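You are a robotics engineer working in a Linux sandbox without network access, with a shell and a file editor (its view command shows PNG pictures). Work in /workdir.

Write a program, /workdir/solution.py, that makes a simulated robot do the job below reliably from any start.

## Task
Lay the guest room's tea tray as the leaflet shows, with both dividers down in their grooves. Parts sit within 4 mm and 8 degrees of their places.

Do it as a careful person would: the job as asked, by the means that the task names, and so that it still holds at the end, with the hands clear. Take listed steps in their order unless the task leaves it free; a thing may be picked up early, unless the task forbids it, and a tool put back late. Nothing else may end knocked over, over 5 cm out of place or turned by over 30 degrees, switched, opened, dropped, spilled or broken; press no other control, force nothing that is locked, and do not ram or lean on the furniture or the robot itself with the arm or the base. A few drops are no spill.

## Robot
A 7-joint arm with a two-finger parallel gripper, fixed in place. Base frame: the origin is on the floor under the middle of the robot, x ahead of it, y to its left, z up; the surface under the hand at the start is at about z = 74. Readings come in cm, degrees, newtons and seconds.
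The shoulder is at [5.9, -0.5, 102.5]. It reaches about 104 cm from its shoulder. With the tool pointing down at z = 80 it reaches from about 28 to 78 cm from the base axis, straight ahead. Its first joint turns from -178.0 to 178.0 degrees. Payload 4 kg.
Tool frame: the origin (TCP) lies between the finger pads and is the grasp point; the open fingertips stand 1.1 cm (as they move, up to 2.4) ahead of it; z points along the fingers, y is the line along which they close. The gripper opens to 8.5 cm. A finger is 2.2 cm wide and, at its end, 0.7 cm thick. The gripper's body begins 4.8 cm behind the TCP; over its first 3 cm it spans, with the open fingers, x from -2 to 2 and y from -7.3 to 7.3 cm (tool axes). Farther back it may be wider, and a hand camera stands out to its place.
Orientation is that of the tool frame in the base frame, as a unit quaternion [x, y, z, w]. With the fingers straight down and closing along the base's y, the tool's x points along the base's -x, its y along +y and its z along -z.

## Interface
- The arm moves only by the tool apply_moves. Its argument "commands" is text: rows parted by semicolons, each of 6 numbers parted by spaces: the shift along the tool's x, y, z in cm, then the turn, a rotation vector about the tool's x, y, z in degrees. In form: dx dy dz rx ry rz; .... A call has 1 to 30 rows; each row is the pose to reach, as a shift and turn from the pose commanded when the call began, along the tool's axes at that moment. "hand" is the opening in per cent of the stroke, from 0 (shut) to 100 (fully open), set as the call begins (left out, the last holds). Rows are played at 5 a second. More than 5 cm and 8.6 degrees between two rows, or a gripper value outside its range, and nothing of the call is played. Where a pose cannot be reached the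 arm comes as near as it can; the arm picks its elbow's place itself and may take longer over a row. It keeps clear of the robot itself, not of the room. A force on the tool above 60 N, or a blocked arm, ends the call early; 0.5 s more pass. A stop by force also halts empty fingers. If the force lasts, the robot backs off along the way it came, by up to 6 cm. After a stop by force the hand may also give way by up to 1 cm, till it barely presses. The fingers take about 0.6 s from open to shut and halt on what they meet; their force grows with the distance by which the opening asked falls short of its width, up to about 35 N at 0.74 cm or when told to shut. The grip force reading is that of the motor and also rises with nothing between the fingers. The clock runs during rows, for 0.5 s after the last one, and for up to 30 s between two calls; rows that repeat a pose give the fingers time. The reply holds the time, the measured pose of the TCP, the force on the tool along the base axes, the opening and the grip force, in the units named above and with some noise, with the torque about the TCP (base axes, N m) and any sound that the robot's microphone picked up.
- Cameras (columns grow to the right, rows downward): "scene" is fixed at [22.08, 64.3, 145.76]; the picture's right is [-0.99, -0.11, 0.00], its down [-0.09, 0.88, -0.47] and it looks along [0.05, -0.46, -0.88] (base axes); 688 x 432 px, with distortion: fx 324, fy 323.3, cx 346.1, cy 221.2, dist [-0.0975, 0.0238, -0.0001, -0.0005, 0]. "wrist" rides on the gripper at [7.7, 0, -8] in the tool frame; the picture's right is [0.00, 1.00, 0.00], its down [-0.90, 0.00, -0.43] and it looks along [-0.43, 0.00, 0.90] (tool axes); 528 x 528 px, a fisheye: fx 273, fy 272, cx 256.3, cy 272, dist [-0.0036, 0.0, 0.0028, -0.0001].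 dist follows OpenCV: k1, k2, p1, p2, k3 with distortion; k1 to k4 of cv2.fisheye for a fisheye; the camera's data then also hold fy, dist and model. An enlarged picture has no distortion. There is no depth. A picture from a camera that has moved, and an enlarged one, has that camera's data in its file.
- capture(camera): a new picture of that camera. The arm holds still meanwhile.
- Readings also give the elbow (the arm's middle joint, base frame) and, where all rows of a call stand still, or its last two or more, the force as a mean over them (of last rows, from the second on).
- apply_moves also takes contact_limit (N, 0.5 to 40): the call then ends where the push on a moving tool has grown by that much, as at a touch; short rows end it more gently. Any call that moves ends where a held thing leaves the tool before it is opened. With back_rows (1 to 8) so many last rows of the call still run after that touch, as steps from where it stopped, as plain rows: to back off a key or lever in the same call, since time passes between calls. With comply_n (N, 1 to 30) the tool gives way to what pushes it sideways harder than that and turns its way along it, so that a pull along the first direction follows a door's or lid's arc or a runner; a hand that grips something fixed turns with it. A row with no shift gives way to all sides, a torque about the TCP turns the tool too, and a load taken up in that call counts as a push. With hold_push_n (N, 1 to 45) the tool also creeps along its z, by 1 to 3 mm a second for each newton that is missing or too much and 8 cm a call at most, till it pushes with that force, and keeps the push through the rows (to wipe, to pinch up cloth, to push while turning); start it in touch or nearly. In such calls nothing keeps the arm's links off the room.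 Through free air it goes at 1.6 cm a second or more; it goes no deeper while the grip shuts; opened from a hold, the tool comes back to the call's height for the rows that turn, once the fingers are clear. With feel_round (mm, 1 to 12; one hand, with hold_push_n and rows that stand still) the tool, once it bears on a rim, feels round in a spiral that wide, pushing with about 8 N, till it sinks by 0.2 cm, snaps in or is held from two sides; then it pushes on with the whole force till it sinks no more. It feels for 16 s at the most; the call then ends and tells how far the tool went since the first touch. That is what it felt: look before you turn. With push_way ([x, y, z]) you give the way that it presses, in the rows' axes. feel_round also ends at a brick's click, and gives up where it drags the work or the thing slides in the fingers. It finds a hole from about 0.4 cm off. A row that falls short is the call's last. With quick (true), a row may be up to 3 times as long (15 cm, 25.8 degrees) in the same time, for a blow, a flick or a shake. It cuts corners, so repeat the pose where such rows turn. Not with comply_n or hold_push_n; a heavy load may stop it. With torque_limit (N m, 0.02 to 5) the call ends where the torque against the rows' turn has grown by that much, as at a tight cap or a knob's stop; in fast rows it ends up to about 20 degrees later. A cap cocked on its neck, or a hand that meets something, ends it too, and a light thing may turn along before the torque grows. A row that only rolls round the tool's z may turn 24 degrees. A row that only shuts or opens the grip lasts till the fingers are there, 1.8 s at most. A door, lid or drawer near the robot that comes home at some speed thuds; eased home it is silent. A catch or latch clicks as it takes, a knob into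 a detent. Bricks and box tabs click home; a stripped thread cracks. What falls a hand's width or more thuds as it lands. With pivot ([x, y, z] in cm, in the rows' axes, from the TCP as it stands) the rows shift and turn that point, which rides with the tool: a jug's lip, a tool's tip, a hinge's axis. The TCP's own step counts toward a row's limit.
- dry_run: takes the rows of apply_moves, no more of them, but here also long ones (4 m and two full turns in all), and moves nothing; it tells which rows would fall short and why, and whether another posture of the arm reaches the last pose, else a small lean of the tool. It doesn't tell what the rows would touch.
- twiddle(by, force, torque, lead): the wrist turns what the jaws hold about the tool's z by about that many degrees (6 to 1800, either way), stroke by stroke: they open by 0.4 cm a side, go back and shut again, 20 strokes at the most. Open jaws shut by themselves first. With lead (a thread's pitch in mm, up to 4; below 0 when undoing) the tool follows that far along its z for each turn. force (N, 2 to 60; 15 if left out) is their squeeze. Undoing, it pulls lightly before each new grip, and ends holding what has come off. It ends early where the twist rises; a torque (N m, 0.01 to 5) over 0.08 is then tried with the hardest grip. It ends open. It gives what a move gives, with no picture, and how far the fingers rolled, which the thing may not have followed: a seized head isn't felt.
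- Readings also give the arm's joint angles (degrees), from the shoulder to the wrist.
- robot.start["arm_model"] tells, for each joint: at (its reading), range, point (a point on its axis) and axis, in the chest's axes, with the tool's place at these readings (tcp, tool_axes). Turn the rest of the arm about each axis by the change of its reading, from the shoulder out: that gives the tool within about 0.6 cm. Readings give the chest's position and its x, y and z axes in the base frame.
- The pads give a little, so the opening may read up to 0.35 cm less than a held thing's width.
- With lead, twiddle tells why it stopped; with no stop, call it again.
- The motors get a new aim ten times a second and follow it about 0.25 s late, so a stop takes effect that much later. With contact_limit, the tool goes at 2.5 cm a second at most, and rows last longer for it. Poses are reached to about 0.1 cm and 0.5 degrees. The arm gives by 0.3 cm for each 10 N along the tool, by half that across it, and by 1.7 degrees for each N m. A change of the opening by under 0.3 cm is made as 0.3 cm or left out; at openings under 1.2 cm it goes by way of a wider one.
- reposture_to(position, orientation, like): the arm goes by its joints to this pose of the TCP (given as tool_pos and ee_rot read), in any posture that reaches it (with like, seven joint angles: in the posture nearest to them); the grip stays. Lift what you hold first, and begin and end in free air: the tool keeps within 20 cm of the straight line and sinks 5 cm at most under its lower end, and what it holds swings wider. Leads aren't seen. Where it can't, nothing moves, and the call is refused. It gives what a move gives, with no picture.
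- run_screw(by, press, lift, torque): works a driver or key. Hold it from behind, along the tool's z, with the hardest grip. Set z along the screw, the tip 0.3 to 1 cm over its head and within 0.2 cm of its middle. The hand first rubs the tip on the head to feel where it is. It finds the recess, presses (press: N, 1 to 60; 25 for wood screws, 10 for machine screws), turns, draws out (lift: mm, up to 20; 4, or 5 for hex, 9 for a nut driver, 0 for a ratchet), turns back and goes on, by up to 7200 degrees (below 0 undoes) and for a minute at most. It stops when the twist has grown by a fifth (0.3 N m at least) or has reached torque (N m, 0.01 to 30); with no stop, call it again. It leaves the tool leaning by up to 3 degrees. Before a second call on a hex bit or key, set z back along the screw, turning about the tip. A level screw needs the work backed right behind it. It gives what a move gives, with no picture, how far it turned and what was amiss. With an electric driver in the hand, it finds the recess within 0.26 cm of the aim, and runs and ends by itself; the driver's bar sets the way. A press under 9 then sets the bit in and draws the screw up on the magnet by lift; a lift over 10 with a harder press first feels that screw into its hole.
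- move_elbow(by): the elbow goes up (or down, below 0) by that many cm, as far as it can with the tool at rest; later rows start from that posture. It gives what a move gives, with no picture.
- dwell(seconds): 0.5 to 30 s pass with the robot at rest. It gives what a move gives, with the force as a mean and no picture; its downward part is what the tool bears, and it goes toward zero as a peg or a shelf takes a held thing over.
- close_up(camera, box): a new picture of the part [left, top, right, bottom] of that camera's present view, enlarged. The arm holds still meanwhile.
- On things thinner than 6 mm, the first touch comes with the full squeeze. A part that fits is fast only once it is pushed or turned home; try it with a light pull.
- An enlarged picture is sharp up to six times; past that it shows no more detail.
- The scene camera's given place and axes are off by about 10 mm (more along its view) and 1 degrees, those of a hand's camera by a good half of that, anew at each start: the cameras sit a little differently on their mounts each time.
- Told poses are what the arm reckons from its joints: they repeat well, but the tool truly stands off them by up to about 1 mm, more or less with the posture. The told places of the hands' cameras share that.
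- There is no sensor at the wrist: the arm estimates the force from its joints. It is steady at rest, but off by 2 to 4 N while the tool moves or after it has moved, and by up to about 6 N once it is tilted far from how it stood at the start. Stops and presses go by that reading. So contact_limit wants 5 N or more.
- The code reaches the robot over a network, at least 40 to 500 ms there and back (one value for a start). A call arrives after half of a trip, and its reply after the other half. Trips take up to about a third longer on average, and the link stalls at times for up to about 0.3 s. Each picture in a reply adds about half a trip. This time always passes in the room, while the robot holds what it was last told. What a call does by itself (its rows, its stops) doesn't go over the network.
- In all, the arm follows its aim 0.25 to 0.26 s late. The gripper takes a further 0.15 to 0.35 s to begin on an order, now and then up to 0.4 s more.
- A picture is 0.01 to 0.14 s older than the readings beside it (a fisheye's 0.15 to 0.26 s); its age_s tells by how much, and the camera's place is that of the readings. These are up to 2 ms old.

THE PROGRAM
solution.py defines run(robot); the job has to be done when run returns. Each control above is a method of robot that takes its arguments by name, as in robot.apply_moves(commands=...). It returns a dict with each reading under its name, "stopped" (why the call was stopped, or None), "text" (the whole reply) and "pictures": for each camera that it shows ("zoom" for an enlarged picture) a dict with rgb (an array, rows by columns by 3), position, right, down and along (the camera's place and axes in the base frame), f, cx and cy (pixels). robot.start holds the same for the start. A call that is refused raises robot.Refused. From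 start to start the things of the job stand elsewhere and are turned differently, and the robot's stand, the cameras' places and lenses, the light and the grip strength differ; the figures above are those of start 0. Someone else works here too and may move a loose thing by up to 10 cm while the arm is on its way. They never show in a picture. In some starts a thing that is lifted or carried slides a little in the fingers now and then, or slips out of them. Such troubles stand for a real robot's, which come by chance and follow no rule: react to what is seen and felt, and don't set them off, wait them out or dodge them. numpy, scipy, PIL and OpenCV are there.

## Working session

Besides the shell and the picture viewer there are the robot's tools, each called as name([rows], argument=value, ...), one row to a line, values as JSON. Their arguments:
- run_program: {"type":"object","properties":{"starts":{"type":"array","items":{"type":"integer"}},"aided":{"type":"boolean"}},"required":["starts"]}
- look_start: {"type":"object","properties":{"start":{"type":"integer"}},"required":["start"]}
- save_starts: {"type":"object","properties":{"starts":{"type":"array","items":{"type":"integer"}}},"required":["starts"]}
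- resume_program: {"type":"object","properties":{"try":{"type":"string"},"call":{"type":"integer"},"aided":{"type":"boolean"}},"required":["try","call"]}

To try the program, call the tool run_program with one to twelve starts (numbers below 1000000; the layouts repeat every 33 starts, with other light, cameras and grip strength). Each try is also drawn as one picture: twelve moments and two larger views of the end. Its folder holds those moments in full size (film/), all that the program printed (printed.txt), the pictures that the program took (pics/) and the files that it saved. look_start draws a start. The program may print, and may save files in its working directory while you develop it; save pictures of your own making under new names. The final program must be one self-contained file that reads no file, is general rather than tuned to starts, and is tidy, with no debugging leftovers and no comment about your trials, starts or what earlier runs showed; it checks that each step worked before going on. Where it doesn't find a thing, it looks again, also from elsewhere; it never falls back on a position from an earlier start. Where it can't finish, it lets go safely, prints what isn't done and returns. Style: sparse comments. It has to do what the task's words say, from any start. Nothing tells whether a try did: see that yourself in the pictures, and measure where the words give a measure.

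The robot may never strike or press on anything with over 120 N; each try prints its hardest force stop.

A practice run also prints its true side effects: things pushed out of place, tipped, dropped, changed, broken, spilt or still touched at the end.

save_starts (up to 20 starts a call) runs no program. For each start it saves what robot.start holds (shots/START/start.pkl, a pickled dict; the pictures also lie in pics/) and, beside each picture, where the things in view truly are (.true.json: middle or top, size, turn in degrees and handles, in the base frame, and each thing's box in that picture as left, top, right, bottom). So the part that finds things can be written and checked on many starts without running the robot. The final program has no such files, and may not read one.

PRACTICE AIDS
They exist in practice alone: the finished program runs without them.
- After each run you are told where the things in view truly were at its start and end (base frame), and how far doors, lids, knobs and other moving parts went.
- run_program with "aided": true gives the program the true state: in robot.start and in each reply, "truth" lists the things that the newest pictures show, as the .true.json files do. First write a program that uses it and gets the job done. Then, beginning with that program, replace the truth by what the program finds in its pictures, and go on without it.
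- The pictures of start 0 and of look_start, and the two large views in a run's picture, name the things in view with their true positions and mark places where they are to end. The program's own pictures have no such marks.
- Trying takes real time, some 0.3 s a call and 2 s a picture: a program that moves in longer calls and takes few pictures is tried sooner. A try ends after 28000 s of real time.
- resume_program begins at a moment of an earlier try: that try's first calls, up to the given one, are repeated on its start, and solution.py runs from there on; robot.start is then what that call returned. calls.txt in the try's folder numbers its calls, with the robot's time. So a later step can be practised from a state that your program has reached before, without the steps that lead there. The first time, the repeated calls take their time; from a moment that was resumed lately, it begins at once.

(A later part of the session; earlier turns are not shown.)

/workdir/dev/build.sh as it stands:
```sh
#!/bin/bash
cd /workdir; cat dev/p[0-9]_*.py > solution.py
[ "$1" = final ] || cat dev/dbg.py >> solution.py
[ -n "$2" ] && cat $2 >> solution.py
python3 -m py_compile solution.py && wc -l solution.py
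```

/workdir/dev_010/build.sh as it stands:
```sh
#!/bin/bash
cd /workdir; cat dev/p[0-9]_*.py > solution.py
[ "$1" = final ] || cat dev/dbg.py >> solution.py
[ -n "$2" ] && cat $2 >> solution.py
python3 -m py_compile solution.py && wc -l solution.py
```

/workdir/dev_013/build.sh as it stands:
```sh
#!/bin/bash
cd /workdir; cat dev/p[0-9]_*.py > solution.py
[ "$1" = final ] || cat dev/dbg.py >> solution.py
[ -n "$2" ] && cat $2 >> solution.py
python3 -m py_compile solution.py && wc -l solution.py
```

```bash
cd /workdir; cat dev/p6_*.py dev/p7_*.py
```

```text
# ---------------------------------------------------------------- planning grasps and routes

GAP, TIGHT_GAP = .9, .45
STEEPEST = 62
# How far a part may slide down in the fingers on its way without touching anything.
SAG = 2.4

Transfer = collections.namedtuple('Transfer', 'cost grasp gap goal', defaults=[np.inf, None, None, None])


class Grasp:
    """The tool's pose in a part's frame."""

    def __init__(self, shape, hold, y, z):
        x = np.cross(y, z)
        self.shape, self.width, self.cost = shape, hold.width, hold.cost
        self.pose = pose(hold.point + hold.aside * x + (hold.bite - tip_ahead(hold.width)) * z, np.stack([x, y, z], 1))

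    def opening(self, gap):
        return round(min(self.width + 2 * gap, OPEN), 1)

    def tips(self):
        """Points on the ends of the fingers, in the part's frame."""
        across = np.outer((-1, 1), self.width / 2 + np.array([.3, .75])).ravel()
        return apply(self.pose, grid((-1.1, 0, 1.1), across, [tip_ahead(self.width)]))

    def fits(self):
        return clearance(apply(self.pose, hand_points(self.opening(TIGHT_GAP))), self.shape.solids) > .25


@functools.lru_cache(None)
def grasps(shape):
    return [Grasp(shape, hold, y, z) for hold in shape.holds for y in (hold.axis, -hold.axis)
            for z in turn(np.outer(np.arange(0, 360, 7.5), hold.axis)) @ (-UP if abs(hold.axis[2]) < .5 else ALONG)]


def fall(tips, limit, solids):
    """How far above their goal the fingertips have to stop to stay clear; inf if that is over the limit."""
    return next((height for height in spread(0, limit, .05) if clearance(tips + height * UP, solids) > .22), np.inf)


class Planner:
    def __init__(self, arm, room):
        self.arm, self.room = arm, room

    def cost_at(self, T, grasp, gap, floors, things):
        """How awkward it is to take or leave a part with the tool at this pose; inf where it cannot be done."""
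        arm, twist = self.arm, abs(self.arm.twist(T))
        if twist > 150 or not (arm.reaches(T) and arm.reaches(raised(T, grasp.shape.rise + 1))):
            return np.inf
        opened = hand_points(grasp.opening(gap))
        points = apply(T, np.vstack([opened, hand_points(grasp.width)]))
        above = clearance(points, floors)
        if above < .03 or clearance(points, things) < .15:
            return np.inf
        room = clearance(np.vstack([apply(backed(T, back), opened) for back in (1, 4.5, 8)]), things)
        return np.inf if room < .25 else 40 * max(1.2 - room, 0) + 100 * max(.2 - above, 0) + .2 * max(twist - 100, 0)

    def transfer(self, part, start, goals):
        """The easiest way to bring a part from a pose to one of the goals."""
        shape, options = part.shape, grasps(part.shape)
        floors, things = self.room.floors(), self.room.things(part)
        ways, tips = np.array([grasp.pose[:3, 2] for grasp in options]), np.array([grasp.tips for grasp in options])
        known = {}

        def rough_costs(T, among, sink):
            leans = np.degrees(np.arccos(np.clip(-ways @ T[2, :3], -1, 1)))
            ok = among & (leans < STEEPEST)
            for solid in near(floors + things, T[:3, 3], 7):
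                ok[ok] = solid.distance(apply(raised(T, sink), tips[ok])).min(1) > .03
            return np.where(ok, .5 * leans + .01 * leans ** 2, np.inf)

        def cost_at(T, grasp, gap):
            key = (T.round(2) + 0).tobytes(), grasp.width, gap
            if key not in known:
                known[key] = self.cost_at(T, grasp, gap, floors, near(things, T[:3, 3], 35))
            return known[key]

        costs = rough_costs(start, True, 0) + [grasp.cost for grasp in options]
        costs = costs + [rough_costs(goal, costs < np.inf, shape.sink) for goal in goals]
        best = Transfer()
        for g, k in zip(*np.unravel_index(costs.argsort(None), costs.shape)):
            if costs[g, k] >= best.cost:
                break
            grasp, first, last = options[k], start @ options[k].pose, goals[g] @ options[k].pose
            cost, gap = min((cost_at(first, grasp, GAP), GAP), (cost_at(first, grasp, TIGHT_GAP) + 12, TIGHT_GAP))
            cost += costs[g, k] + 70 * sum(norm(ways[k] - way) < .2 for way in part.missed)
            if cost < best.cost and grasp.fits:
                height = fall(apply(goals[g], tips[k]), shape.sink, near(floors + things, last[:3, 3], 7))
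                if height < np.inf:
                    cost += cost_at(raised(last, height), grasp, shape.slack)
                    cost += .04 * abs(self.arm.twist(last) - self.arm.twist(first))
                    best = Transfer(cost, grasp, gap, goals[g]) if cost < best.cost else best
        return best

    def into(self, part, start, slot):
        return self.transfer(part, start, [self.room.goal(slot) @ pose(R=R) for R in part.shape.alike])

    def stopover(self, part, slot):
        """A transfer to a free spot from where the part is easier to lay."""
        shape, best = part.shape, Transfer()
        spots = self.room.free_spots(self.arm.shoulder, part)
        for R, span in shape.rests:
            for spot, heading in itertools.product(spots, range(0, span, 45)):
                T = resting(shape, rot('z', heading) @ R, spot, TOP)
                first = self.transfer(part, part.pose, [T @ pose(R=alike) for alike in shape.alike])
                if first.cost < best.cost:
                    cost = first.cost + self.rest_of_way(part, T, slot)
                    best = first._replace(cost=cost) if cost < best.cost else best
            if best.cost < 350:
                break
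        return best

    def rest_of_way(self, part, T, slot):
        """What it costs to lay a part from a free spot, at once or after it has been set upright there."""
        cost = self.into(part, T, slot).cost
        if cost == np.inf and T[2, :3] @ part.shape.rests[0][0][2] < .9:
            upright = [resting(part.shape, rot('z', a) @ part.shape.rests[0][0], T[:3, 3], TOP) for a in range(0, 360, 60)]
            cost = 200 + self.transfer(part, T, upright).cost
        return min(cost, 900)

    def route(self, goal, load=None):
        """Poses that lead to the goal: a load goes low over what is known, the empty hand over everything."""
        arm = self.arm
        points, solids = hand_points(round(arm.opening, 1)), self.room.floors() + self.room.things()
        if load is None:
            solids = [Solid(TOP * UP, (400, 400, 18.6))] + [s for s in solids if s.pose[2, 3] + s.half[2] > TOP + 9]
        pace, margin = 4.4 if load is None else 2.2, 1.1
        poses = [arm.pose] + arm.way_to(goal, pace)

        def moving(T):
            return apply(T, points) if load is None else np.vstack([apply(T, points), apply(T, load) - (SAG - margin) * UP])

        def height(T):
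            around = near(solids, T[:3, 3], 25)
            lifts = (lift for lift in np.arange(0, 20, .4) if clearance(moving(arm.eased(raised(T, lift))), around) > margin)
            return T[2, 3] + next(lifts, 20)

        heights = np.array([height(T) for T in poses])
        apart = np.abs(np.subtract.outer(range(len(poses)), range(len(poses))))
        heights = (heights - (.7 * pace) * np.maximum(apart - 1, 0)).max(1)
        free = min(heights[0] - poses[0][2, 3], 6)
        return ([raised(poses[0], free)] * int(free > .1 and arm.reaches(raised(poses[0], free)))
                + [arm.eased(raised(T, z - T[2, 3])) for T, z in zip(poses, heights)] + [goal])


# ---------------------------------------------------------------- the job

TRIES_A_SLOT, TRIES_IN_ALL = 7, 34


class Hands:
    """Picks parts up and sets them down. While one is held, in_hand is its pose in the tool's frame."""

    def __init__(self, arm, room, planner, eyes):
        self.arm, self.room, self.planner, self.eyes = arm, room, planner, eyes
        self.part = self.grasp = self.in_hand = self.as_taken = self.origin = None

    def hover(self, part, grasp, gap):
        """Looks at the part from just over its grasp. Gives whether that grasp still suits."""
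        arm, before = self.arm, part.pose
        arm.grip(grasp.opening(gap))
        above = part.pose @ backed(grasp.pose, 5.5)
        arm.move(self.planner.route(arm.eased(backed(above, 5))) + [above])
        if not self.eyes.refit(part, self.eyes.look(part.pose[:3, 3], 7)):
            raise Trouble(f'the {part.shape.name} is no longer there')
        shift, angle = offset(part.shape, part.pose, before)
        cost = self.planner.cost_at(part.pose @ grasp.pose, grasp, gap, self.room.floors(), self.room.things(part))
        return shift < .8 and angle < 10 and cost < np.inf

    def pick(self, part, grasp, gap):
        arm, goal = self.arm, part.pose @ grasp.pose
        arm.move([backed(goal, 4.5)])
        arm.follow([goal], .5, contact_limit=7)
        arrived = norm(arm.pose[:3, 3] - goal[:3, 3]) < .5
        for squeeze in (.3, .6):
            if arrived and arm.reading['gripper_force'] < part.shape.force:
                arm.grip(grasp.width - squeeze)
        if not arm.squeezes or abs(arm.opening - grasp.width) > .7:
            arm.grip(grasp.opening(gap))
            part.missed.append(grasp.pose[:3, 2])
            part.lose()
            raise Trouble(f'the {part.shape.name} was not caught')
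        self.in_hand = self.as_taken = inv(arm.pose) @ part.pose
        self.in_hand[1, 3] = inv(grasp.pose)[1, 3]
        self.part, self.grasp, self.origin, part.missed = part, grasp, part.pose, []
        part.lose()

    def carry(self, poses, pace, **options):
        stopped = self.arm.follow(poses, pace, **options)
        if not self.arm.squeezes:
            part, self.part = self.part, None
            part.lose(apply(self.arm.pose @ self.in_hand, NONE))
            self.arm.grip(self.grasp.opening(TIGHT_GAP))
            raise Trouble(f'the {part.shape.name} slipped out')
        return stopped

    def bring(self, goal):
        """Carries the part to a pose in free air."""
        tool = goal @ inv(self.in_hand)
        route = self.planner.route(tool, apply(self.in_hand, self.part.shape.hull))
        if self.carry(route, 2.3) or norm(self.arm.pose[:3, 3] - tool[:3, 3]) > .6:
            raise Trouble('the arm stopped short with its load')

    def look_in_hand(self):
        """Measures how the part sits in the fingers, where it may have slid or swung. Gives the view."""
        shape, tool = self.part.shape, self.arm.pose
        view = self.eyes.look(apply(tool @ self.in_hand, -UP), 7.5)
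        hiding, best = self.room.hiding(tool[:3, 3]), (0, None)
        pads = pose((tip_ahead(self.grasp.width) - 1) * UP)
        between = apply(tool @ pads, grid((-1.1, 0, 1.1), [0], (-1, 0, 1)))
        spreads = (.6, .2, .6, 3, 8, 4) if self.grasp.width > 1 else (.05, .05, .2, .4, 1, .4)
        for swing, slide in itertools.product((0, 10, -10, 22, -22), (0, .7, 1.4, 2.1, 2.8)):
            start = raised(tool @ pads @ pose(R=rot('y', swing)) @ inv(pads) @ self.in_hand, -slide)
            T = fit_pose([view], shape, start, hiding, (.6, .5, .4, .3, .2, .15, .1), spreads,
                         pose(start[:3, 3], tool[:3, :3]))
            support = edge_support([view], shape, T, hiding)[0] - .04 * bool(swing or slide)
            if support > best[0] and clearance(between, placed(shape.solids, T)) < .3:
                best = support, T
            if best[0] > .8:
                break
        if best[0] < .4:
            raise Trouble(f'the {shape.name} cannot be made out in the fingers')
        # One picture is unsure of the distance; that is set by the part sliding down but never sideways.
        sight, aside = unit(best[1][:3, 3] - view.eye), unit(np.cross(tool[:3, 1], UP))
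        drift = (best[1] @ inv(self.as_taken) @ pads - tool @ pads)[:3, 3] @ aside
        back = np.clip(drift * (sight @ aside) / ((sight @ aside) ** 2 + .1), -.4, .4)
        self.in_hand = inv(tool) @ pose(-back * sight) @ best[1]
        return view

    def line_up(self, goal, height, in_tray):
        """Holds the part right over its goal, as the camera sees both. Gives the goal as it was seen."""
        seen = goal
        for _ in range(4):
            view = self.look_in_hand()
            held = self.arm.pose @ self.in_hand
            if in_tray:
                tray = self.eyes.tray_in([view], placed(self.part.shape.solids, held))
                if tray is None:
                    raise Trouble('the tray is not where it was')
                seen = tray @ inv(self.room.tray) @ goal
            if self.part.shape.is_round:
                seen = seen @ pose(R=rot('z', turn_of(seen[:3, :3].T @ held[:3, :3])[2]))
            shift, angle = offset(self.part.shape, held, raised(seen, height))
            self.carry([raised(seen, height) @ inv(self.in_hand)], .6)
            if shift < .35 and angle < 3:
                break
        return seen

    def lower(self, goal):
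        """Lowers the part till it stands or the fingers near a rim. Gives how much of that way was left."""
        tool, shape = goal @ inv(self.in_hand), self.part.shape
        around = near(self.room.floors() + self.room.things(), tool[:3, 3], 7)
        height = min(fall(apply(tool @ inv(self.grasp.pose), self.grasp.tips), shape.sink, around), shape.sink)
        if not self.carry([raised(tool, height + .5)], .35, contact_limit=6):
            self.carry([raised(tool, height - .08)], .12, contact_limit=6)
        return self.arm.pose[2, 3] - tool[2, 3] - height

    def release(self):
        arm, part = self.arm, self.part
        part.pose, self.part = arm.pose @ self.in_hand, None
        arm.grip(self.grasp.opening(part.shape.slack))
        self.withdraw()

    def withdraw(self):
        arm = self.arm
        arm.follow([backed(arm.pose, 4), arm.eased(backed(arm.pose, 8))], 1.5)

    def put(self, goal, depth, in_tray):
        """Sets the part down at a goal that lies depth below the rim around it. Gives whether it went in."""
        height = SAG + depth + .1
        self.bring(raised(goal, height))
        for aside in (0, 0, .2, -.2):
            seen = self.line_up(goal, height, in_tray)
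            if self.lower(seen @ pose(aside * ACROSS)) < .55 or not in_tray:
                self.release()
                return True
            self.carry([raised(seen, height) @ inv(self.in_hand)], 1)
        return False

    def let_go(self):
        """Ends whatever the hand was doing: a held part is set down where it came from."""
        if self.part is None:
            return self.withdraw()
        with contextlib.suppress(Trouble):
            return self.put(self.origin, self.part.shape.rise - SAG, False)
        if self.part is not None:
            self.arm.follow([raised(self.arm.pose, -15)], .25, contact_limit=6)
            self.release()


class Job:
    def __init__(self, robot):
        self.arm, self.room = Arm(robot), Room()
        self.planner = Planner(self.arm, self.room)
        self.eyes = Eyes(self.arm, self.room, self.planner)
        self.hands = Hands(self.arm, self.room, self.planner, self.eyes)

    def part_for(self, slot):
        """A loose part that is in the way on the tray, or else the one that makes for the shortest ways."""
        room = self.room
        parts = room.loose(slot.shape)
        slots = [slot] + [s for s in room.missing() if s.shape is slot.shape and s is not slot]
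        if not parts:
            raise Trouble(f'no {slot.shape.name} was found')
        return min(itertools.permutations(parts), key=lambda order: (not room.on_tray(order[0]), sum(
            norm(p.pose[:3, 3] - room.goal(s)[:3, 3]) ** .9 for p, s in zip(order, slots))))[0]

    def lay(self, slot):
        """Brings a part to the slot, or else to where it can be taken better."""
        eyes, hands, planner = self.eyes, self.hands, self.planner
        eyes.find_lost(slot.shape)
        part = self.part_for(slot)
        if slot.holds(inv(self.room.tray) @ part.pose):
            eyes.inspect(part, slot)
            if part.slot is slot or part.pose is None:
                return
        eyes.check_around(part)
        for _ in range(3):
            plan = planner.into(part, part.pose, slot)
            direct = plan.grasp is not None
            if not direct:
                plan = planner.stopover(part, slot)
            if plan.grasp is None:
                part.lose()
                raise Trouble(f'the {part.shape.name} cannot be taken where it lies')
            if hands.hover(part, plan.grasp, plan.gap):
                break
        else:
            raise Trouble(f'the pictures disagree on the {part.shape.name}')
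        hands.pick(part, plan.grasp, plan.gap)
        if not hands.put(plan.goal, slot.depth if direct else 0, direct):
            hands.let_go()
            eyes.review()
            raise Trouble(f'the {part.shape.name} does not go down')
        if direct:
            eyes.inspect(part, slot)

    def do(self):
        self.eyes.set_up()
        tries, reviewed = collections.Counter(), False
        while sum(tries.values()) < TRIES_IN_ALL:
            slot = next((slot for slot in self.room.missing() if tries[slot] < TRIES_A_SLOT), None)
            if slot is None and reviewed:
                break
            tries[slot] += 1
            try:
                self.lay(slot) if slot else self.eyes.review()
                reviewed = slot is None
            except Trouble as trouble:
                print(f'{slot.name if slot else "last look"}: {trouble}')
                self.hands.let_go()


def run(robot):
    job = Job(robot)
    try:
        job.do()
    except Trouble as trouble:
        print(trouble)
    missing = job.room.missing()
    print('Not done: ' + ', '.join(slot.name for slot in missing) if missing else 'The tray is laid.')
```

```bash
cd /workdir; cat dev/dbg.py dev/x3.py dev/offline.py dev/replay.py; cat /tmp/ed.py /tmp/calls.py /tmp/lp.py /tmp/reg.py
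```

```text
import pickle as _pk, time as _tm, traceback as _tb
_run = run
_CAP = 800
class _Over(BaseException): pass
class _Rec:
    def __init__(s, robot):
        s.r = robot; s.start = robot.start; s.Refused = robot.Refused; s.log = [('start', {}, robot.start)]
    def __getattr__(s, name):
        def f(**kw):
            if _state['job'] and _state['job'].arm.reading['time'] > _CAP: raise _Over()
            r = getattr(s.r, name)(**kw)
            q = dict(r); q['pictures'] = {k: dict(p, rgb=cv2.imencode('.png', p['rgb'], [cv2.IMWRITE_PNG_COMPRESSION, 1])[1]) for k, p in r['pictures'].items()}
            s.log.append((name, kw, q))
            if r.get('stopped'): _p('   STOP', r['stopped'][:60], r.get('ft_force'), r.get('gripper_force'), r.get('opening'))
            if 'heard' in r.get('text', ''): _p('   SOUND', [l for l in r['text'].split(chr(10)) if 'heard' in l])
            return r
        return f
_state = {'job': None, 'rec': None, 'lines': []}
def _p(*a):
    j = _state['job']
    _state['lines'].append('%3d %5.0f ' % (len(_state['rec'].log) - 1, j.arm.reading['time'] if j else 0) + ' '.join(str(x) for x in a))
def _f(T, ref=None):
    if T is None: return None
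    if ref is not None: T = inv(ref) @ T
    return '[%.2f %.2f %.2f | %.1f %.1f %.1f]' % (*T[:3, 3], *Rotation.from_matrix(T[:3, :3]).as_euler('xyz', degrees=True))
def _wrap(cls, name, after):
    old = getattr(cls, name)
    def new(self, *a, **k):
        t = _tm.process_time(); r = old(self, *a, **k); after(self, r, _tm.process_time() - t, *a); return r
    setattr(cls, name, new)
_es = edge_support
def edge_support(views, shape, T, solids=()):
    r = _es(views, shape, T, solids); _state.setdefault('all', {})[T.tobytes()] = _state[shape.name] = '%.2f/%d' % r; _state['last'] = _state['last ' + shape.name] = (views, shape, T, solids); return r
def _sup(T): return None if T is None else _state['all'].get(T.tobytes())
_wrap(Job, '__init__', lambda s, r, t, *a: _state.update(job=s))
_wrap(Eyes, 'set_up', lambda s, r, t: _p('setup', _f(s.room.tray), 'mount', _f(s.arm.mount), 'board', _f(s.room.board, s.room.tray), 'rack', _f(s.room.rack, s.room.tray)))
_wrap(Eyes, 'search', lambda s, r, t, sh, *a: _p(' search', sh.name, _f(r, s.room.tray), r is not None and '%.2f %.2f' % (_es(a[0], sh, r, s.room.hiding(r[:3, 3]))[0], colour_support(a[0], sh, r, s.room.hiding(r[:3, 3]))), '%.1fs' % t))
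_wrap(Eyes, 'refit', lambda s, r, t, p, v, k=None: (k is None or not r) and _p(' refit', p.shape.name, _f(p.pose, s.room.tray), _state[p.shape.name]))
_wrap(Eyes, 'tray_in', lambda s, r, t, *a: _state.update(traymsg='tray %s %s' % (_f(r, s.room.tray), _state['tray'])) or (r is None and _p(_state['traymsg'])))
_wrap(Eyes, 'inspect', lambda s, r, t, p, sl: _p(' INSPECT', sl.name, 'OK' if p.slot else 'BAD', _f(p.pose, s.room.goal(sl)), _sup(p.pose) or _state[p.shape.name], _state['traymsg']))
def _plan(s, r, t, p, *a):
    if r[1] is None: return _p(' plan none %.1fs' % t)
    A, B = p.pose @ r[1].pose, r[3] @ r[1].pose
    _p(' plan', p.shape.name, 'cost %.0f/%.0f w %.1f gap %.2f' % (r[0], r[1].cost, r[1].width, r[2]), 'lean %.0f %.0f twist %.0f %.0f' % (angle_between(A[:3, 2], -UP), angle_between(B[:3, 2], -UP), s.arm.twist(A), s.arm.twist(B)), 'to', _f(r[3], s.room.tray), '%.1fs' % t)
_wrap(Planner, 'into', lambda s, r, t, p, st, sl: st is p.pose and _plan(s, r, t, p))
_wrap(Planner, 'stopover', _plan)
_wrap(Hands, 'pick', lambda s, r, t, *a: _p(' picked open', s.arm.opening, 'force', s.arm.reading['gripper_force'], 'inhand', _f(s.grasp.pose @ s.in_hand)))
_wrap(Hands, 'look_in_hand', lambda s, r, t: _p(' inhand', _f(s.grasp.pose @ s.in_hand), '%.2f' % _es([r], s.part.shape, s.arm.pose @ s.in_hand, s.room.hiding(s.arm.pose[:3, 3]))[0], 'F', s.arm.reading['gripper_force'], '%.1fs' % t))
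_wrap(Eyes, 'search', lambda s, r, t, sh, *a: _state.setdefault('found', []).append((len(_state['rec'].log) - 1, sh.name, r)))
_wrap(Hands, 'line_up', lambda s, r, t, g, h, i: _p(' lined', _f(s.arm.pose @ s.in_hand, raised(r, h)), _state.get('traymsg')))
_wrap(Hands, 'lower', lambda s, r, t, g, *a: _p(' lowered %.2f' % r, _f(s.arm.pose @ s.in_hand, g), s.arm.reading['ft_force']))
_wrap(Eyes, 'review', lambda s, r, t: _p('review', _state['traymsg']))
_print = print
def print(*a): _p('***', *a)
def run(robot):
    rec = _state['rec'] = _Rec(robot); _state['lines'].clear()
    try: _run(rec)
    except _Over: _p('*** time cap')
    except Exception: _p(_tb.format_exc())
    if type(robot).__name__ != 'Replay':
        _pk.dump(rec.log, open('log.pkl', 'wb')); open('trace.txt', 'w').write('\n'.join(_state['lines']) + '\n')
        _print('\n'.join(l for l in _state['lines'] if '***' in l or 'Traceback' in l or 'BAD' in l)[-700:])


_CAP = 1500
_bring = Hands.bring
def _dropping(self, goal):
    st = _state.setdefault('drop', {})
    if st.get('rec') is not _state['rec']:
        rng = np.random.default_rng(int(abs(self.room.tray[0, 3] * 1e4)))
        st.update(rec=_state['rec'], rng=rng, n=0, todo=dict(zip(rng.choice(['divider', 'divider', 'tea', 'coffee', 'sugar', 'milk', 'biscuit', 'cup'], 3, replace=False), rng.uniform(.25, 1.1, 3))))
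        _p('*** drops', st['todo'])
    name = self.part.shape.name.split()[0]
    if name in st['todo'] and (name in ('tea', 'coffee', 'sugar') or st['rng'].random() < .6 or st.get(name)):
        route = self.planner.route(goal @ inv(self.in_hand), apply(self.in_hand, self.part.shape.hull))
        cut = max(2, int(len(route) * st['todo'].pop(name)))
        self.carry(route[:cut], 2.3)
        self.arm.follow(route[cut:cut + 2] or route[-1:], 2.3, hand=round(100 * (self.grasp.width + .35) / OPEN, 1))
        _p('*** dropped', name, _f(self.arm.pose @ self.in_hand, self.room.tray))
        self.carry([self.arm.pose], 1)
    st[name] = True
    return _bring(self, goal)
Hands.bring = _dropping
import re,time
from lib import *
def parse(s):
    v=[float(x) for x in s.replace('|',' ').split()]; return pose(v[:3],Rotation.from_euler('xyz',v[3:],degrees=True).as_matrix())
def fmt(T,ref=None):
    if T is None: return None
    if ref is not None: T=inv(ref)@T
    return '[%.2f %.2f %.2f | %.1f %.1f %.1f]'%(*T[:3,3],*Rotation.from_matrix(T[:3,:3]).as_euler('xyz',degrees=True))
class Log:
    def __init__(s,run):
        s.L=pickle.load(open(f'/workdir/runs/{run}/log.pkl','rb')); s.tr=open(f'/workdir/runs/{run}/trace.txt').read().split('\n')
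        class R: start=s.L[0][2]
        s.job=j=Job(R); l=[l for l in s.tr if 'setup' in l][0]; P=[parse(x) for x in re.findall(r'\[(.*?)\]',l)]
        s.room=r=j.room; r.tray=P[0]; j.arm.mount=P[1]; r.board=P[0]@P[2]; r.rack=P[0]@P[3]
        for l in s.tr:
            if 'setup' in l: break
            if 'search' in l and '[' in l and 'rack' not in l:
                p=next(p for p in r.parts if p.pose is None and p.shape.name in l); p.pose=r.tray@parse(re.findall(r'\[(.*?)\]',l)[0])
    def views(s,a,b): return [(i,s.view(i)) for i in range(a,b+1) if s.L[i][0]=='close_up']
    def view(s,i):
        arm=s.job.arm; arm.reading=[r for n,k,r in s.L[:i] if 'tool_pos' in r][-1]
        class Rb:
            def close_up(self,**k):
                r=s.L[i][2]; return dict(r,pictures={k:dict(p,rgb=cv2.imdecode(p['rgb'],1)) for k,p in r['pictures'].items()})
        arm.robot=Rb(); return s.job.eyes.look(arm.pose[:3,3]+[0,0,-20],10)
import sys,pickle,cv2,numpy as np,os
sys.path.insert(0,'/workdir/dev')
class End(BaseException): pass
class Replay:
    class Refused(Exception): pass
    def __init__(s,run,until=10**9):
        s.log=pickle.load(open(f'/workdir/runs/{run}/log.pkl','rb')); s.start=s.log[0][2]; s.k=0; s.until=until
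    def __getattr__(s,name):
        def f(**kw):
            s.k+=1
            if s.k>=len(s.log) or s.k>s.until: raise End()
            n,a,r=s.log[s.k]
            if n!=name: print('DIVERGED at',s.k,n,name); raise End()
            return dict(r,pictures={k:dict(p,rgb=cv2.imdecode(p['rgb'],1)) for k,p in r['pictures'].items()})
        return f
def replay(run,until=10**9,src=None):
    g={'__name__':'sol'}; exec(compile(open(src or f'/workdir/runs/{run}/solution.py').read(),'sol','exec'),g)
    try: g['run'](Replay(run,until))
    except End: pass
    return g
def overlay(g,v,items,solids=(),gamma=.7):
    im=(255*(v.image/255)**gamma).astype(np.uint8).copy()
    for sh,T in items:
        P,n,pol=g['visible_edges'](v,sh,T,solids)
        if len(P)<1: continue
        f,c=g['find_edges'](v,g['apply'](T,P),n,pol,.25); q=v.project(g['apply'](T,P))
        ok=np.clip(c/.06-.3,0,1)*np.exp(-(np.linalg.norm(f-q,axis=1)/v.scale(T[:3,3])/(.08+1.2/v.scale(T[:3,3])))**2)
        for a,o in zip(q,ok): cv2.circle(im,tuple(int(x) for x in np.round(a*4)),6,(0,255,0) if o>.5 else (255,0,255),-1,cv2.LINE_AA,2)
    return im
def sub(f,a,b,n=1):
    f='/workdir/dev/'+[x for x in __import__('os').listdir('/workdir/dev') if x.startswith(f) and x.endswith('.py')][0]
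    s=open(f).read(); assert s.count(a)==n,(f,a,s.count(a)); open(f,'w').write(s.replace(a,b))
import sys,pickle
run,a,b=sys.argv[1],int(sys.argv[2]),int(sys.argv[3])
L=pickle.load(open(f'/workdir/runs/{run}/log.pkl','rb'))
for k in range(a,min(b+1,len(L))):
    n,kw,r=L[k]
    if 'tool_pos' in r:
        rows=kw.get('commands','').split(';'); print(k,n[:3],'t%.1f'%r['time'],len(rows),'rows',{x:y for x,y in kw.items() if x!='commands'},r['tool_pos'],'F',r['ft_force'],'open',r['opening'],r['gripper_force'],'J',r['joint angles'],(r['stopped'] or '')[:90], [l for l in r['text'].split('\n') if 'heard' in l or 'short' in l or 'limit' in l] or '')
    else: print(k,n)
import sys,pickle,cv2; sys.path.insert(0,'/workdir/dev')
from util import *
run,a,b=sys.argv[1],int(sys.argv[2]),int(sys.argv[3]); size=int(sys.argv[4]) if len(sys.argv)>4 else 380
L=pickle.load(open(f'/workdir/runs/{run}/log.pkl','rb'))
K=[k for k in range(a,min(b+1,len(L))) if L[k][0]=='close_up'][:24]
sheet([cv2.imdecode(L[k][2]['pictures']['zoom']['rgb'],1) for k in K],1920//size,'/tmp/a.png',size,[str(k) for k in K])
import sys; sys.path.insert(0,'/workdir/dev')
from offline import *
import glob
for run in sys.argv[1:]:
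    try: g=Log(run)
    except Exception as ex: print(run,'skip'); continue
    r=g.room; e=g.job.eyes; true=[(p.shape,p.pose) for p in r.parts]; rack=r.rack
    for p in r.parts: p.pose=None
    r.rack=None
    vs=[v for i,v in g.views(1,int([l for l in g.tr if 'search' in l][0].split()[0]))][-3:]
    t=time.time(); c=r.board[:3,3]
    r.rack=e.search(RACK,vs,c,45); out=['rack %.2f'%offset(RACK,r.rack,rack)[0] if r.rack is not None else 'RACK NONE']
    for p in r.parts:
        T=e.search(p.shape,vs,c,54)
        if T is None: out.append(p.shape.name+' NONE'); continue
        d=min([offset(p.shape,T,G) for s,G in true if s is p.shape and G is not None],default=(9,9))
        out.append('%.2f'%e.credit(p.shape,vs,T,r.hiding(T[:3,3]))+('' if d[0]<.4 and d[1]<6 else ' %s OFF %.1f %.0f %s'%(p.shape.name,*d,fmt(T,r.tray))))
        p.pose=T
    print(run,*out,'%.0fs'%(time.time()-t))
```

```bash
cd /workdir; bash dev/build.sh final; cat runs/013_start1/trace.txt | cut -c1-220 | sed -n 1,140p
```

```text
1665 solution.py
 17    28  search rack [-22.47 7.51 0.00 | -0.0 0.0 179.8] 0.86 0.93 0.6s
 17    28  search divider [-20.75 7.54 3.02 | 0.1 -1.5 179.8] 0.92 0.75 0.1s
 17    28  search divider [-24.27 7.52 3.09 | -0.0 -0.0 179.9] 0.92 0.80 0.2s
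 17    28  search tea carton [32.28 -4.58 4.41 | -0.0 -0.0 113.0] 0.87 0.96 0.7s
 17    28  search coffee carton [-27.08 -15.04 4.41 | -0.0 -0.0 129.0] 0.91 0.73 0.7s
 17    28  search sugar carton [34.96 1.62 4.41 | -0.0 0.0 -172.3] 0.93 0.90 0.7s
 17    28  search milk pot [-19.69 13.77 1.26 | 0.0 -0.0 45.0] 0.86 0.92 0.8s
 17    28  search milk pot [22.75 -16.25 1.26 | 0.0 -0.0 45.0] 0.88 0.89 0.9s
 17    28  search biscuit carton [-4.49 -18.35 0.91 | -0.0 0.0 -139.6] 0.92 0.85 1.0s
 17    28  search biscuit carton [33.04 -13.47 0.91 | -0.0 0.0 -125.5] 0.92 0.86 0.8s
 17    28  search cup [-26.28 -2.94 3.21 | 0.0 0.0 -13.2] 0.88 0.96 0.9s
 17    28  search cup [23.57 8.33 3.21 | 0.0 0.0 -29.8] 0.91 0.99 1.0s
 17    28 setup [41.01 38.15 74.88 | -0.0 0.0 -45.0] mount [0.01 -0.12 0.01 | 0.0 0.1 -0.7] board [0.01 -2.46 0.01 | 0.0 -0.0 -0.0] rack [-22.47 7.51 0.00 | -0.0 0.0 179.8]
 19    41  plan divider cost 1/0 w 5.6 gap 0.90 lean 2 0 twist 69 85 to [-2.60 5.80 4.50 | 0.0 0.0 180.0] 0.1s
 22    49  refit divider [-20.72 7.54 3.10 | 0.0 0.0 179.9] 0.84/66
 25    54  picked open 5.6 force 17.4 inhand [0.02 0.00 -0.05 | -0.1 0.1 0.3]
 25    54 *** drops {np.str_('divider'): np.float64(0.870746331790044), np.str_('milk'): np.float64(0.7062695331324234), np.str_('coffee'): np.float64(0.9324946658063928)}
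 27    58  inhand [-0.00 -0.03 -0.04 | 0.0 -0.2 0.6] 0.81 F 17.1 0.1s
 28    59  lined [-0.01 -0.02 -0.03 | 0.1 -0.0 0.1] tray [0.03 0.02 0.01 | -0.0 -0.0 0.1] 0.79/306
 30    65  lowered -0.10 [-0.02 0.05 1.10 | 0.2 0.0 0.1] [1.0, 0.5, -2.5]
 36    74  INSPECT left divider OK [0.07 -0.04 -0.00 | -0.0 0.0 179.8] 0.83/143 tray [0.01 0.00 0.01 | -0.0 0.0 -0.0] 0.94/584
 38    77  plan divider cost 1/0 w 5.6 gap 0.90 lean 0 0 twist 66 90 to [2.60 5.80 4.50 | 0.0 0.0 180.0] 0.0s
 41    85  refit divider [-24.28 7.52 3.10 | 0.0 0.0 179.9] 0.77/66
 44    91  picked open 5.6 force 17.5 inhand [-0.05 0.00 -0.05 | -0.1 -0.0 0.3]
 46    96 *** dropped divider [2.60 5.78 10.21 | -0.1 -0.1 179.9]
 48    99 *** right divider: the divider slipped out
 55   112  search divider [1.39 5.83 5.69 | -39.7 2.2 178.1] 0.95 0.70 5.4s
 57   120  plan divider cost 58/30 w 0.4 gap 0.90 lean 17 23 twist -4 0 to [2.60 5.80 4.50 | 0.0 0.0 180.0] 0.1s
 60   127  refit divider [1.40 5.83 5.71 | -39.9 2.0 178.1] 0.85/72
 63   132  picked open 0.41 force 26.2 inhand [0.00 0.05 0.03 | -0.2 -0.0 -0.1]
 65   136  inhand [-0.05 0.05 -0.03 | -0.3 -0.0 -0.2] 0.83 F 25.9 0.1s
 66   137  lined [0.01 -0.03 -0.09 | 0.2 0.0 -0.2] tray [-0.01 0.14 -0.00 | 0.0 0.0 0.2] 0.65/451
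 68   143  lowered -0.04 [-0.01 0.05 -0.04 | 0.3 -0.0 -0.2] [-1.8, 1.3, -0.4]
 74   153  INSPECT right divider OK [-0.04 0.04 0.00 | 0.0 -0.0 -179.9] 0.92/141 tray [-0.02 0.00 0.01 | 0.0 -0.0 -0.0] 0.94/454
 76   156  plan tea carton cost 1/0 w 4.6 gap 0.90 lean 0 0 twist 56 83 to [-5.20 5.80 6.40 | 0.0 0.0 180.0] 0.2s
 79   164  refit tea carton [32.30 -4.62 4.41 | -0.0 -0.0 113.7] 0.92/177
 82   170  picked open 4.55 force 7.8 inhand [-0.01 0.00 0.02 | -0.4 -0.3 0.0]
 84   176  inhand [-0.03 -0.08 0.07 | -0.6 -0.8 0.3] 0.80 F 7.4 0.1s
 85   177  lined [-0.01 -0.06 0.06 | -0.1 -0.1 -0.2] tray [0.06 0.04 0.00 | -0.0 -0.0 0.1] 0.87/251
 87   184  lowered 0.08 [0.02 0.00 0.08 | -0.0 0.0 -0.2] [-0.4, -0.3, -0.1]
 93   194  INSPECT tea carton OK [0.12 -0.03 -0.00 | 0.0 0.0 178.6] 0.88/311 tray [0.04 0.00 0.01 | 0.0 0.0 0.1] 0.93/556
 95   198  plan coffee carton cost 3/0 w 4.6 gap 0.90 lean 0 0 twist 0 88 to [0.00 5.80 6.40 | 0.0 0.0 180.0] 0.1s
 98   204  refit coffee carton [-27.07 -15.07 4.40 | -0.0 -0.0 129.0] 0.92/177
101   210  picked open 4.55 force 8.5 inhand [-0.04 0.00 -0.09 | 0.0 -0.2 0.3]
103   216    SOUND ['heard: thud']
103   218 *** dropped coffee [0.01 5.78 13.98 | -0.3 0.1 179.9]
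105   220 *** coffee carton: the coffee carton slipped out
112   233  search coffee carton [-21.50 7.84 3.70 | -86.7 90.0 93.2] 0.45 0.55 11.7s
114   248  refit coffee carton None 0.40/118
114   248 *** coffee carton: something has been moved
121   262  search coffee carton [-7.14 3.95 4.30 | 90.0 -0.0 87.3] 0.69 0.59 16.7s
123   282  plan none 0.0s
123   282  plan none 4.1s
123   282 *** coffee carton: the coffee carton cannot be taken where it lies
130   300  search coffee carton None False 14.7s
136   324  search coffee carton [-24.59 4.81 6.40 | -180.0 -0.0 90.1] 0.53 0.70 6.2s
138   334  refit coffee carton None 0.31/52
138   334 *** coffee carton: something has been moved
145   348  search coffee carton [-12.30 6.76 4.55 | 176.8 2.4 91.8] 0.54 0.48 21.2s
147   372  plan none 0.0s
147   372  plan coffee carton cost 235/36 w 4.6 gap 0.90 lean 45 45 twist -20 -80 to [25.01 -5.47 1.72 | -48.9 90.0 86.1] 7.2s
150   387  refit coffee carton None 0.09/52
150   387 *** coffee carton: the coffee carton is no longer there
157   406  search coffee carton [7.54 3.97 4.30 | 90.0 -0.0 89.4] 0.51 0.46 12.4s
159   424  refit coffee carton None 0.46/103
159   424 *** coffee carton: something has been moved
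166   434  search coffee carton [7.14 23.44 0.84 | -118.8 83.8 56.5] 0.58 0.47 10.3s
168   450  plan none 0.0s
168   450  plan none 0.2s
168   450 *** coffee carton: the coffee carton cannot be taken where it lies
175   459  search coffee carton [-0.36 8.38 3.70 | 146.4 90.0 -34.6] 0.65 0.57 21.9s
177   486  plan sugar carton cost 1/0 w 4.6 gap 0.90 lean 0 0 twist -51 -87 to [5.20 5.80 6.40 | 0.0 0.0 180.0] 0.1s
180   492  refit sugar carton [34.94 1.56 4.41 | -0.0 -0.0 -172.1] 0.87/177
183   497  picked open 4.55 force 8.6 inhand [0.01 0.00 0.01 | 0.1 -0.1 -0.1]
185   503  inhand [0.02 0.01 -0.05 | 0.2 0.2 -0.3] 0.89 F 8.1 0.1s
186   504  lined [-0.02 -0.06 -0.01 | 0.0 -0.1 -0.2] tray [-0.04 -0.00 0.00 | -0.0 0.0 -0.0] 0.85/242
188   511  lowered -0.00 [-0.02 -0.05 -0.00 | 0.1 0.1 -0.2] [1.2, -0.2, -1.7]
194   520  INSPECT sugar carton OK [0.01 0.04 -0.00 | 0.0 -0.0 179.8] 0.91/301 tray [0.01 -0.01 0.01 | -0.0 -0.0 -0.0] 0.81/435
196   522  plan milk pot cost 10/0 w 3.8 gap 0.90 lean 7 7 twist -35 -78 to [-12.40 5.80 2.05 | 0.0 0.0 0.0] 0.5s
199   528  refit milk pot [-19.65 13.79 1.25 | 0.0 -0.0 45.0] 0.87/67
202   533  picked open 3.8 force 17.4 inhand [-0.01 -0.01 0.01 | 0.0 -0.0 -0.4]
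204   537 *** dropped milk [-13.32 6.80 5.53 | 0.0 0.4 5.8]
206   540 *** left milk pot: the milk pot slipped out
213   553  search milk pot [-16.38 8.31 1.70 | -0.0 80.0 -179.9] 0.91 0.77 0.8s
215   559  plan milk pot cost 116/20 w 3.8 gap 0.90 lean 22 60 twist 57 -119 to [-12.40 5.80 2.05 | 0.0 0.0 20.0] 0.2s
217   562 *** left milk pot: the arm stopped short: out of reach
220   565  plan milk pot cost 119/20 w 3.8 gap 0.90 lean 29 52 twist 54 -117 to [-12.40 5.80 2.05 | 0.0 0.0 20.0] 0.2s
222   567 *** left milk pot: the arm stopped short: out of reach
225   570  plan milk pot cost 119/20 w 3.8 gap 0.90 lean 29 52 twist 54 -117 to [-12.40 5.80 2.05 | 0.0 0.0 20.0] 0.2s
227   572 *** left milk pot: the arm stopped short: out of reach
230   575  plan milk pot cost 119/20 w 3.8 gap 0.90 lean 29 52 twist 54 -117 to [-12.40 5.80 2.05 | 0.0 0.0 20.0] 0.2s
232   577 *** left milk pot: the arm stopped short: out of reach
235   580  plan milk pot cost 119/20 w 3.8 gap 0.90 lean 29 52 twist 53 -117 to [-12.40 5.80 2.05 | 0.0 0.0 20.0] 0.2s
237   582 *** left milk pot: the arm stopped short: out of reach
240   584  plan milk pot cost 119/20 w 3.8 gap 0.90 lean 29 52 twist 54 -117 to [-12.40 5.80 2.05 | 0.0 0.0 20.0] 0.2s
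242   587 *** left milk pot: the arm stopped short: out of reach
245   591  plan milk pot cost 0/0 w 3.8 gap 0.90 lean 0 0 twist 75 70 to [12.40 5.80 2.05 | 0.0 0.0 60.0] 0.5s
247   594 *** right milk pot: the arm stopped short: out of reach
250   596  plan milk pot cost 0/0 w 3.8 gap 0.90 lean 0 0 twist 95 90 to [12.40 5.80 2.05 | 0.0 0.0 60.0] 0.5s
252   599 *** right milk pot: the arm stopped short: out of reach
255   601  plan milk pot cost 0/0 w 3.8 gap 0.90 lean 0 0 twist 95 90 to [12.40 5.80 2.05 | 0.0 0.0 60.0] 0.4s
257   604 *** right milk pot: the arm stopped short: out of reach
260   606  plan milk pot cost 0/0 w 3.8 gap 0.90 lean 0 0 twist -85 -90 to [12.40 5.80 2.05 | 0.0 0.0 60.0] 0.5s
263   614  refit milk pot [22.75 -16.31 1.25 | 0.0 -0.0 44.8] 0.91/78
266   619  picked open 3.71 force 17.2 inhand [0.01 -0.02 -0.01 | 0.0 -0.2 -0.1]
268   624  inhand [-0.02 -0.04 -0.03 | -0.8 -0.5 -0.1] 0.87 F 17.0 0.1s
269   625  lined [0.04 0.01 0.01 | -0.4 0.3 0.5] tray [-0.02 0.03 0.00 | -0.0 -0.0 -0.5] 0.72/115
271   629  lowered -0.00 [-0.03 -0.06 0.30 | 0.1 0.3 -0.1] [0.7, -0.2, -2.5]
277   639  INSPECT right milk pot OK [0.04 -0.10 -0.00 | -0.0 -0.0 60.0] 0.91/126 tray [-0.03 0.01 0.00 | -0.0 -0.0 -0.1] 0.81/228
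279   642  plan biscuit carton cost 2/0 w 3.0 gap 0.90 lean 0 0 twist -61 -6 to [-2.40 -5.00 1.90 | 0.0 0.0 -90.0] 0.1s
282   647  refit biscuit carton [-4.59 -18.45 0.91 | -0.0 0.0 -139.3] 0.84/102
285   653  picked open 2.93 force 6.9 inhand [0.01 0.00 -0.07 | -0.1 0.1 -0.2]
287   656  inhand [0.02 0.03 -0.17 | -0.7 -0.3 0.1] 0.88 F 7.5 0.1s
288   658  lined [0.05 -0.04 -0.06 | -0.0 -0.2 0.2] tray [0.03 -0.01 0.00 | -0.0 -0.0 0.0] 0.75/130
290   662  lowered -0.05 [0.03 -0.02 0.25 | -0.0 -0.2 -0.4] [-0.4, -0.3, -0.8]
296   671  INSPECT left biscuit carton OK [0.04 -0.06 0.00 | -0.0 0.0 179.5] 0.91/194 tray [0.03 -0.00 0.01 | -0.0 0.0 -0.1] 0.85/360
298   672  plan biscuit carton cost 23/0 w 3.0 gap 0.90 lean 0 0 twist 4 0 to [2.40 -5.00 1.90 | 0.0 0.0 -90.0] 0.1s
301   679  refit biscuit carton [33.05 -13.51 0.91 | -0.0 0.0 -125.4] 0.93/102
304   684  picked open 2.93 force 8.6 inhand [-0.05 0.00 0.01 | -0.1 0.1 0.2]
306   689  inhand [-0.02 0.06 -0.04 | -0.6 -1.1 0.5] 0.87 F 7.9 0.1s
307   691  lined [-0.04 0.00 0.03 | -0.1 0.3 -0.3] tray [0.05 -0.01 0.00 | -0.0 -0.0 -0.1] 0.66/108
309   695  lowered -0.04 [-0.10 0.05 0.41 | -0.2 -0.2 -0.4] [0.1, 0.1, -2.0]
315   703  INSPECT right biscuit carton OK [0.11 -0.04 0.00 | -0.0 -0.0 178.9] 0.91/191 tray [-0.01 0.01 0.01 | -0.0 -0.0 -0.1] 0.85/364
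317   705  plan cup cost 7/0 w 5.7 gap 0.90 lean 0 0 twist 47 -104 to [-9.80 -4.80 4.30 | 0.0 0.0 180.0] 0.1s
319   710 *** left cup: the arm stopped short: out of reach
322   712  plan cup cost 7/0 w 5.7 gap 0.90 lean 0 0 twist 46 -104 to [-9.80 -4.80 4.30 | 0.0 0.0 180.0] 0.1s
324   715 *** left cup: the arm stopped short: out of reach
327   717  plan cup cost 7/0 w 5.7 gap 0.90 lean 0 0 twist 46 -104 to [-9.80 -4.80 4.30 | 0.0 0.0 180.0] 0.1s
329   720 *** left cup: the arm stopped short: out of reach
332   722  plan cup cost 7/0 w 5.7 gap 0.90 lean 0 0 twist 46 -104 to [-9.80 -4.80 4.30 | 0.0 0.0 180.0] 0.1s
334   725 *** left cup: the arm stopped short: out of reach
337   728  plan cup cost 7/0 w 5.7 gap 0.90 lean 0 0 twist 46 -104 to [-9.80 -4.80 4.30 | 0.0 0.0 180.0] 0.1s
339   730 *** left cup: the arm stopped short: out of reach
342   733  plan cup cost 7/0 w 5.7 gap 0.90 lean 0 0 twist 46 -104 to [-9.80 -4.80 4.30 | 0.0 0.0 180.0] 0.0s
344   736 *** left cup: the arm stopped short: out of reach
347   738  plan cup cost 7/0 w 5.7 gap 0.90 lean 0 0 twist 46 -104 to [-9.80 -4.80 4.30 | 0.0 0.0 180.0] 0.1s
349   741 *** left cup: the arm stopped short: out of reach
352   743  plan cup cost 1/0 w 5.7 gap 0.90 lean 0 0 twist 80 99 to [9.80 -4.80 4.30 | 0.0 0.0 0.0] 0.0s
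354   745 *** right cup: the arm stopped short: out of reach
357   748  plan cup cost 1/0 w 5.7 gap 0.90 lean 0 0 twist 80 99 to [9.80 -4.80 4.30 | 0.0 0.0 0.0] 0.0s
```

```bash
cd /workdir; python3 /tmp/calls.py 013_start1 135 175 | cut -c1-330
```

```text
135 app t323.8 11 rows {} [60.77, 16.4, 103.85] F [0.3, 1.1, -3.1] open 5.48 0.1 J [34.8, 41.1, 42.9, 55.1, -26.5, 92.2, -75.7]  
136 close_up
137 app t334.2 16 rows {} [26.16, 59.52, 102.29] F [0.7, 0.3, -1.8] open 5.48 0.1 J [79.2, 48.8, 26.7, 37.6, -19.9, 96.1, -82.8]  
138 close_up
139 app t336.8 7 rows {} [26.22, 59.46, 110.35] F [0.4, 1.2, -2.3] open 5.48 0.1 J [75.6, 49.4, 25.6, 20.2, -21.1, 109.1, -86.1]  
140 app t338.9 7 rows {} [27.62, 58.26, 97.89] F [0.7, 0.0, -2.8] open 5.48 0.0 J [81.1, 48.5, 31.5, 48.2, -22.8, 88.0, -104.9]  
141 close_up
142 app t343.5 18 rows {} [27.38, 59.85, 97.89] F [-0.6, 0.1, -1.0] open 5.48 0.0 J [73.0, 49.4, 8.5, 42.5, -6.6, 88.1, 3.0]  
143 close_up
144 app t348.1 18 rows {} [26.08, 58.82, 97.96] F [0.8, 0.8, -1.1] open 5.48 0.1 J [66.0, 47.9, -13.9, 46.6, 10.2, 86.3, 111.6]  
145 close_up
146 app t372.3 9 rows {} [37.84, 51.04, 100.44] F [0.3, 1.6, -0.1] open 5.48 0.0 J [55.1, 43.5, -7.0, 49.9, 4.8, 86.8, 88.3]  
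147 close_up
148 app t381.4 1 rows {'hand': 75.3} [37.85, 51.01, 100.39] F [0.5, 1.0, -0.4] open 6.41 0.0 J [55.0, 43.4, -7.0, 50.0, 4.8, 86.7, 88.3]  
149 app t387.2 22 rows {} [33.57, 48.22, 88.16] F [0.7, -2.2, -2.6] open 6.41 0.1 J [84.5, 31.8, 21.4, 125.1, -18.6, -18.0, -3.7]  
150 close_up
151 app t390.2 7 rows {} [29.6, 44.16, 93.83] F [1.2, -0.8, -2.5] open 6.41 0.1 J [99.0, 19.6, 32.7, 131.2, -37.5, -11.9, 14.7]  
152 app t398.0 24 rows {} [33.08, 48.31, 96.18] F [-0.1, -0.1, -1.5] open 6.41 0.0 J [25.8, 74.0, -110.3, 94.1, -87.0, -103.2, 175.6]  ['out of reach, approached as far as the arm can: row 14 (row 14: joint 7 at its end (1 is at the shoulder); short by 0.8 cm and 10.0 degrees)']
153 close_up
154 app t401.6 13 rows {} [37.47, 52.72, 97.94] F [0.6, 0.4, -2.2] open 6.41 0.0 J [37.7, 67.2, -92.4, 48.7, -106.0, -106.3, 149.9]  
155 close_up
156 app t406.2 18 rows {} [37.54, 51.16, 97.87] F [0.2, -0.1, -1.8] open 6.41 0.0 J [35.1, 61.8, -80.7, 52.9, -117.8, -99.9, 33.9]  
157 close_up
158 app t423.9 27 rows {} [46.52, 38.95, 99.55] F [0.6, -0.3, -2.5] open 6.41 0.1 J [18.4, 72.9, -112.6, 62.1, -95.9, -117.3, 175.6]  ['out of reach, approached as far as the arm can: row 20 (row 20: joint 6, 7 at its end (1 is at the shoulder); short by 1.1 cm and 10.0 degrees)']
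159 close_up
160 app t425.6 7 rows {} [46.33, 38.99, 100.82] F [-0.5, 0.0, -2.0] open 6.41 0.1 J [18.9, 71.6, -112.6, 60.7, -96.6, -117.9, 175.5]  ['out of reach, approached as far as the arm can: row 2 (row 2: joint 6, 7 at its end (1 is at the shoulder); short by 1.4 cm and 0.0 degrees)']
161 app t426.7 13 rows {} [46.21, 38.92, 100.78] F [-0.4, -0.2, -1.5] open 6.41 0.1 J [18.6, 71.6, -112.8, 61.8, -96.6, -117.7, 175.4]  ['out of reach, approached as far as the arm can: row 2 (row 2: joint 6, 7 at its end (1 is at the shoulder); short by 0.4 cm and 7.0 degrees)']
162 close_up
163 app t429.5 9 rows {} [49.92, 36.19, 97.95] F [-0.2, 1.0, -1.0] open 6.41 0.1 J [11.7, 65.1, -93.1, 62.1, -111.1, -103.9, 142.3]  
164 close_up
165 app t434.1 18 rows {} [49.37, 34.65, 97.92] F [1.0, 1.4, -2.2] open 6.41 0.0 J [9.6, 56.3, -77.6, 65.9, -125.2, -93.8, 29.6]  
166 close_up
167 app t449.7 30 rows {} [56.67, 42.44, 96.66] F [1.9, 0.2, -1.8] open 6.41 0.1 J [20.0, 75.6, -110.6, 49.6, -84.1, -107.6, 175.3]  ['out of reach, approached as far as the arm can: row 20 (row 20: joint 7 at its end (1 is at the shoulder); short by 0.3 cm and 4.0 degrees)']
168 close_up
169 app t451.2 7 rows {} [56.63, 42.21, 97.52] F [-0.6, 0.3, -1.9] open 6.41 0.0 J [19.3, 72.6, -104.8, 48.8, -90.1, -105.1, 175.6]  ['out of reach, approached as far as the arm can: row 1 (row 1: joint 7 at its end (1 is at the shoulder); short by 0.5 cm and 0.0 degrees)']
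170 app t452.3 15 rows {} [56.6, 42.24, 97.54] F [-0.3, 0.6, -2.0] open 6.41 0.1 J [19.3, 72.6, -104.9, 48.9, -90.0, -105.2, 175.6]  ['out of reach, approached as far as the arm can: row 2 (row 2: joint 7 at its end (1 is at the shoulder); short by 0.4 cm and 8.0 degrees)']
171 close_up
172 app t454.7 7 rows {} [59.94, 47.5, 97.62] F [0.2, 1.2, -2.6] open 6.41 0.0 J [27.8, 72.0, -101.1, 33.0, -86.6, -99.9, 159.5]  
173 close_up
174 app t459.3 18 rows {} [59.49, 45.93, 97.38] F [1.2, -0.1, -2.9] open 6.41 0.0 J [23.5, 72.5, -102.1, 41.0, -87.6, -99.7, 39.0]  
175 close_up
```

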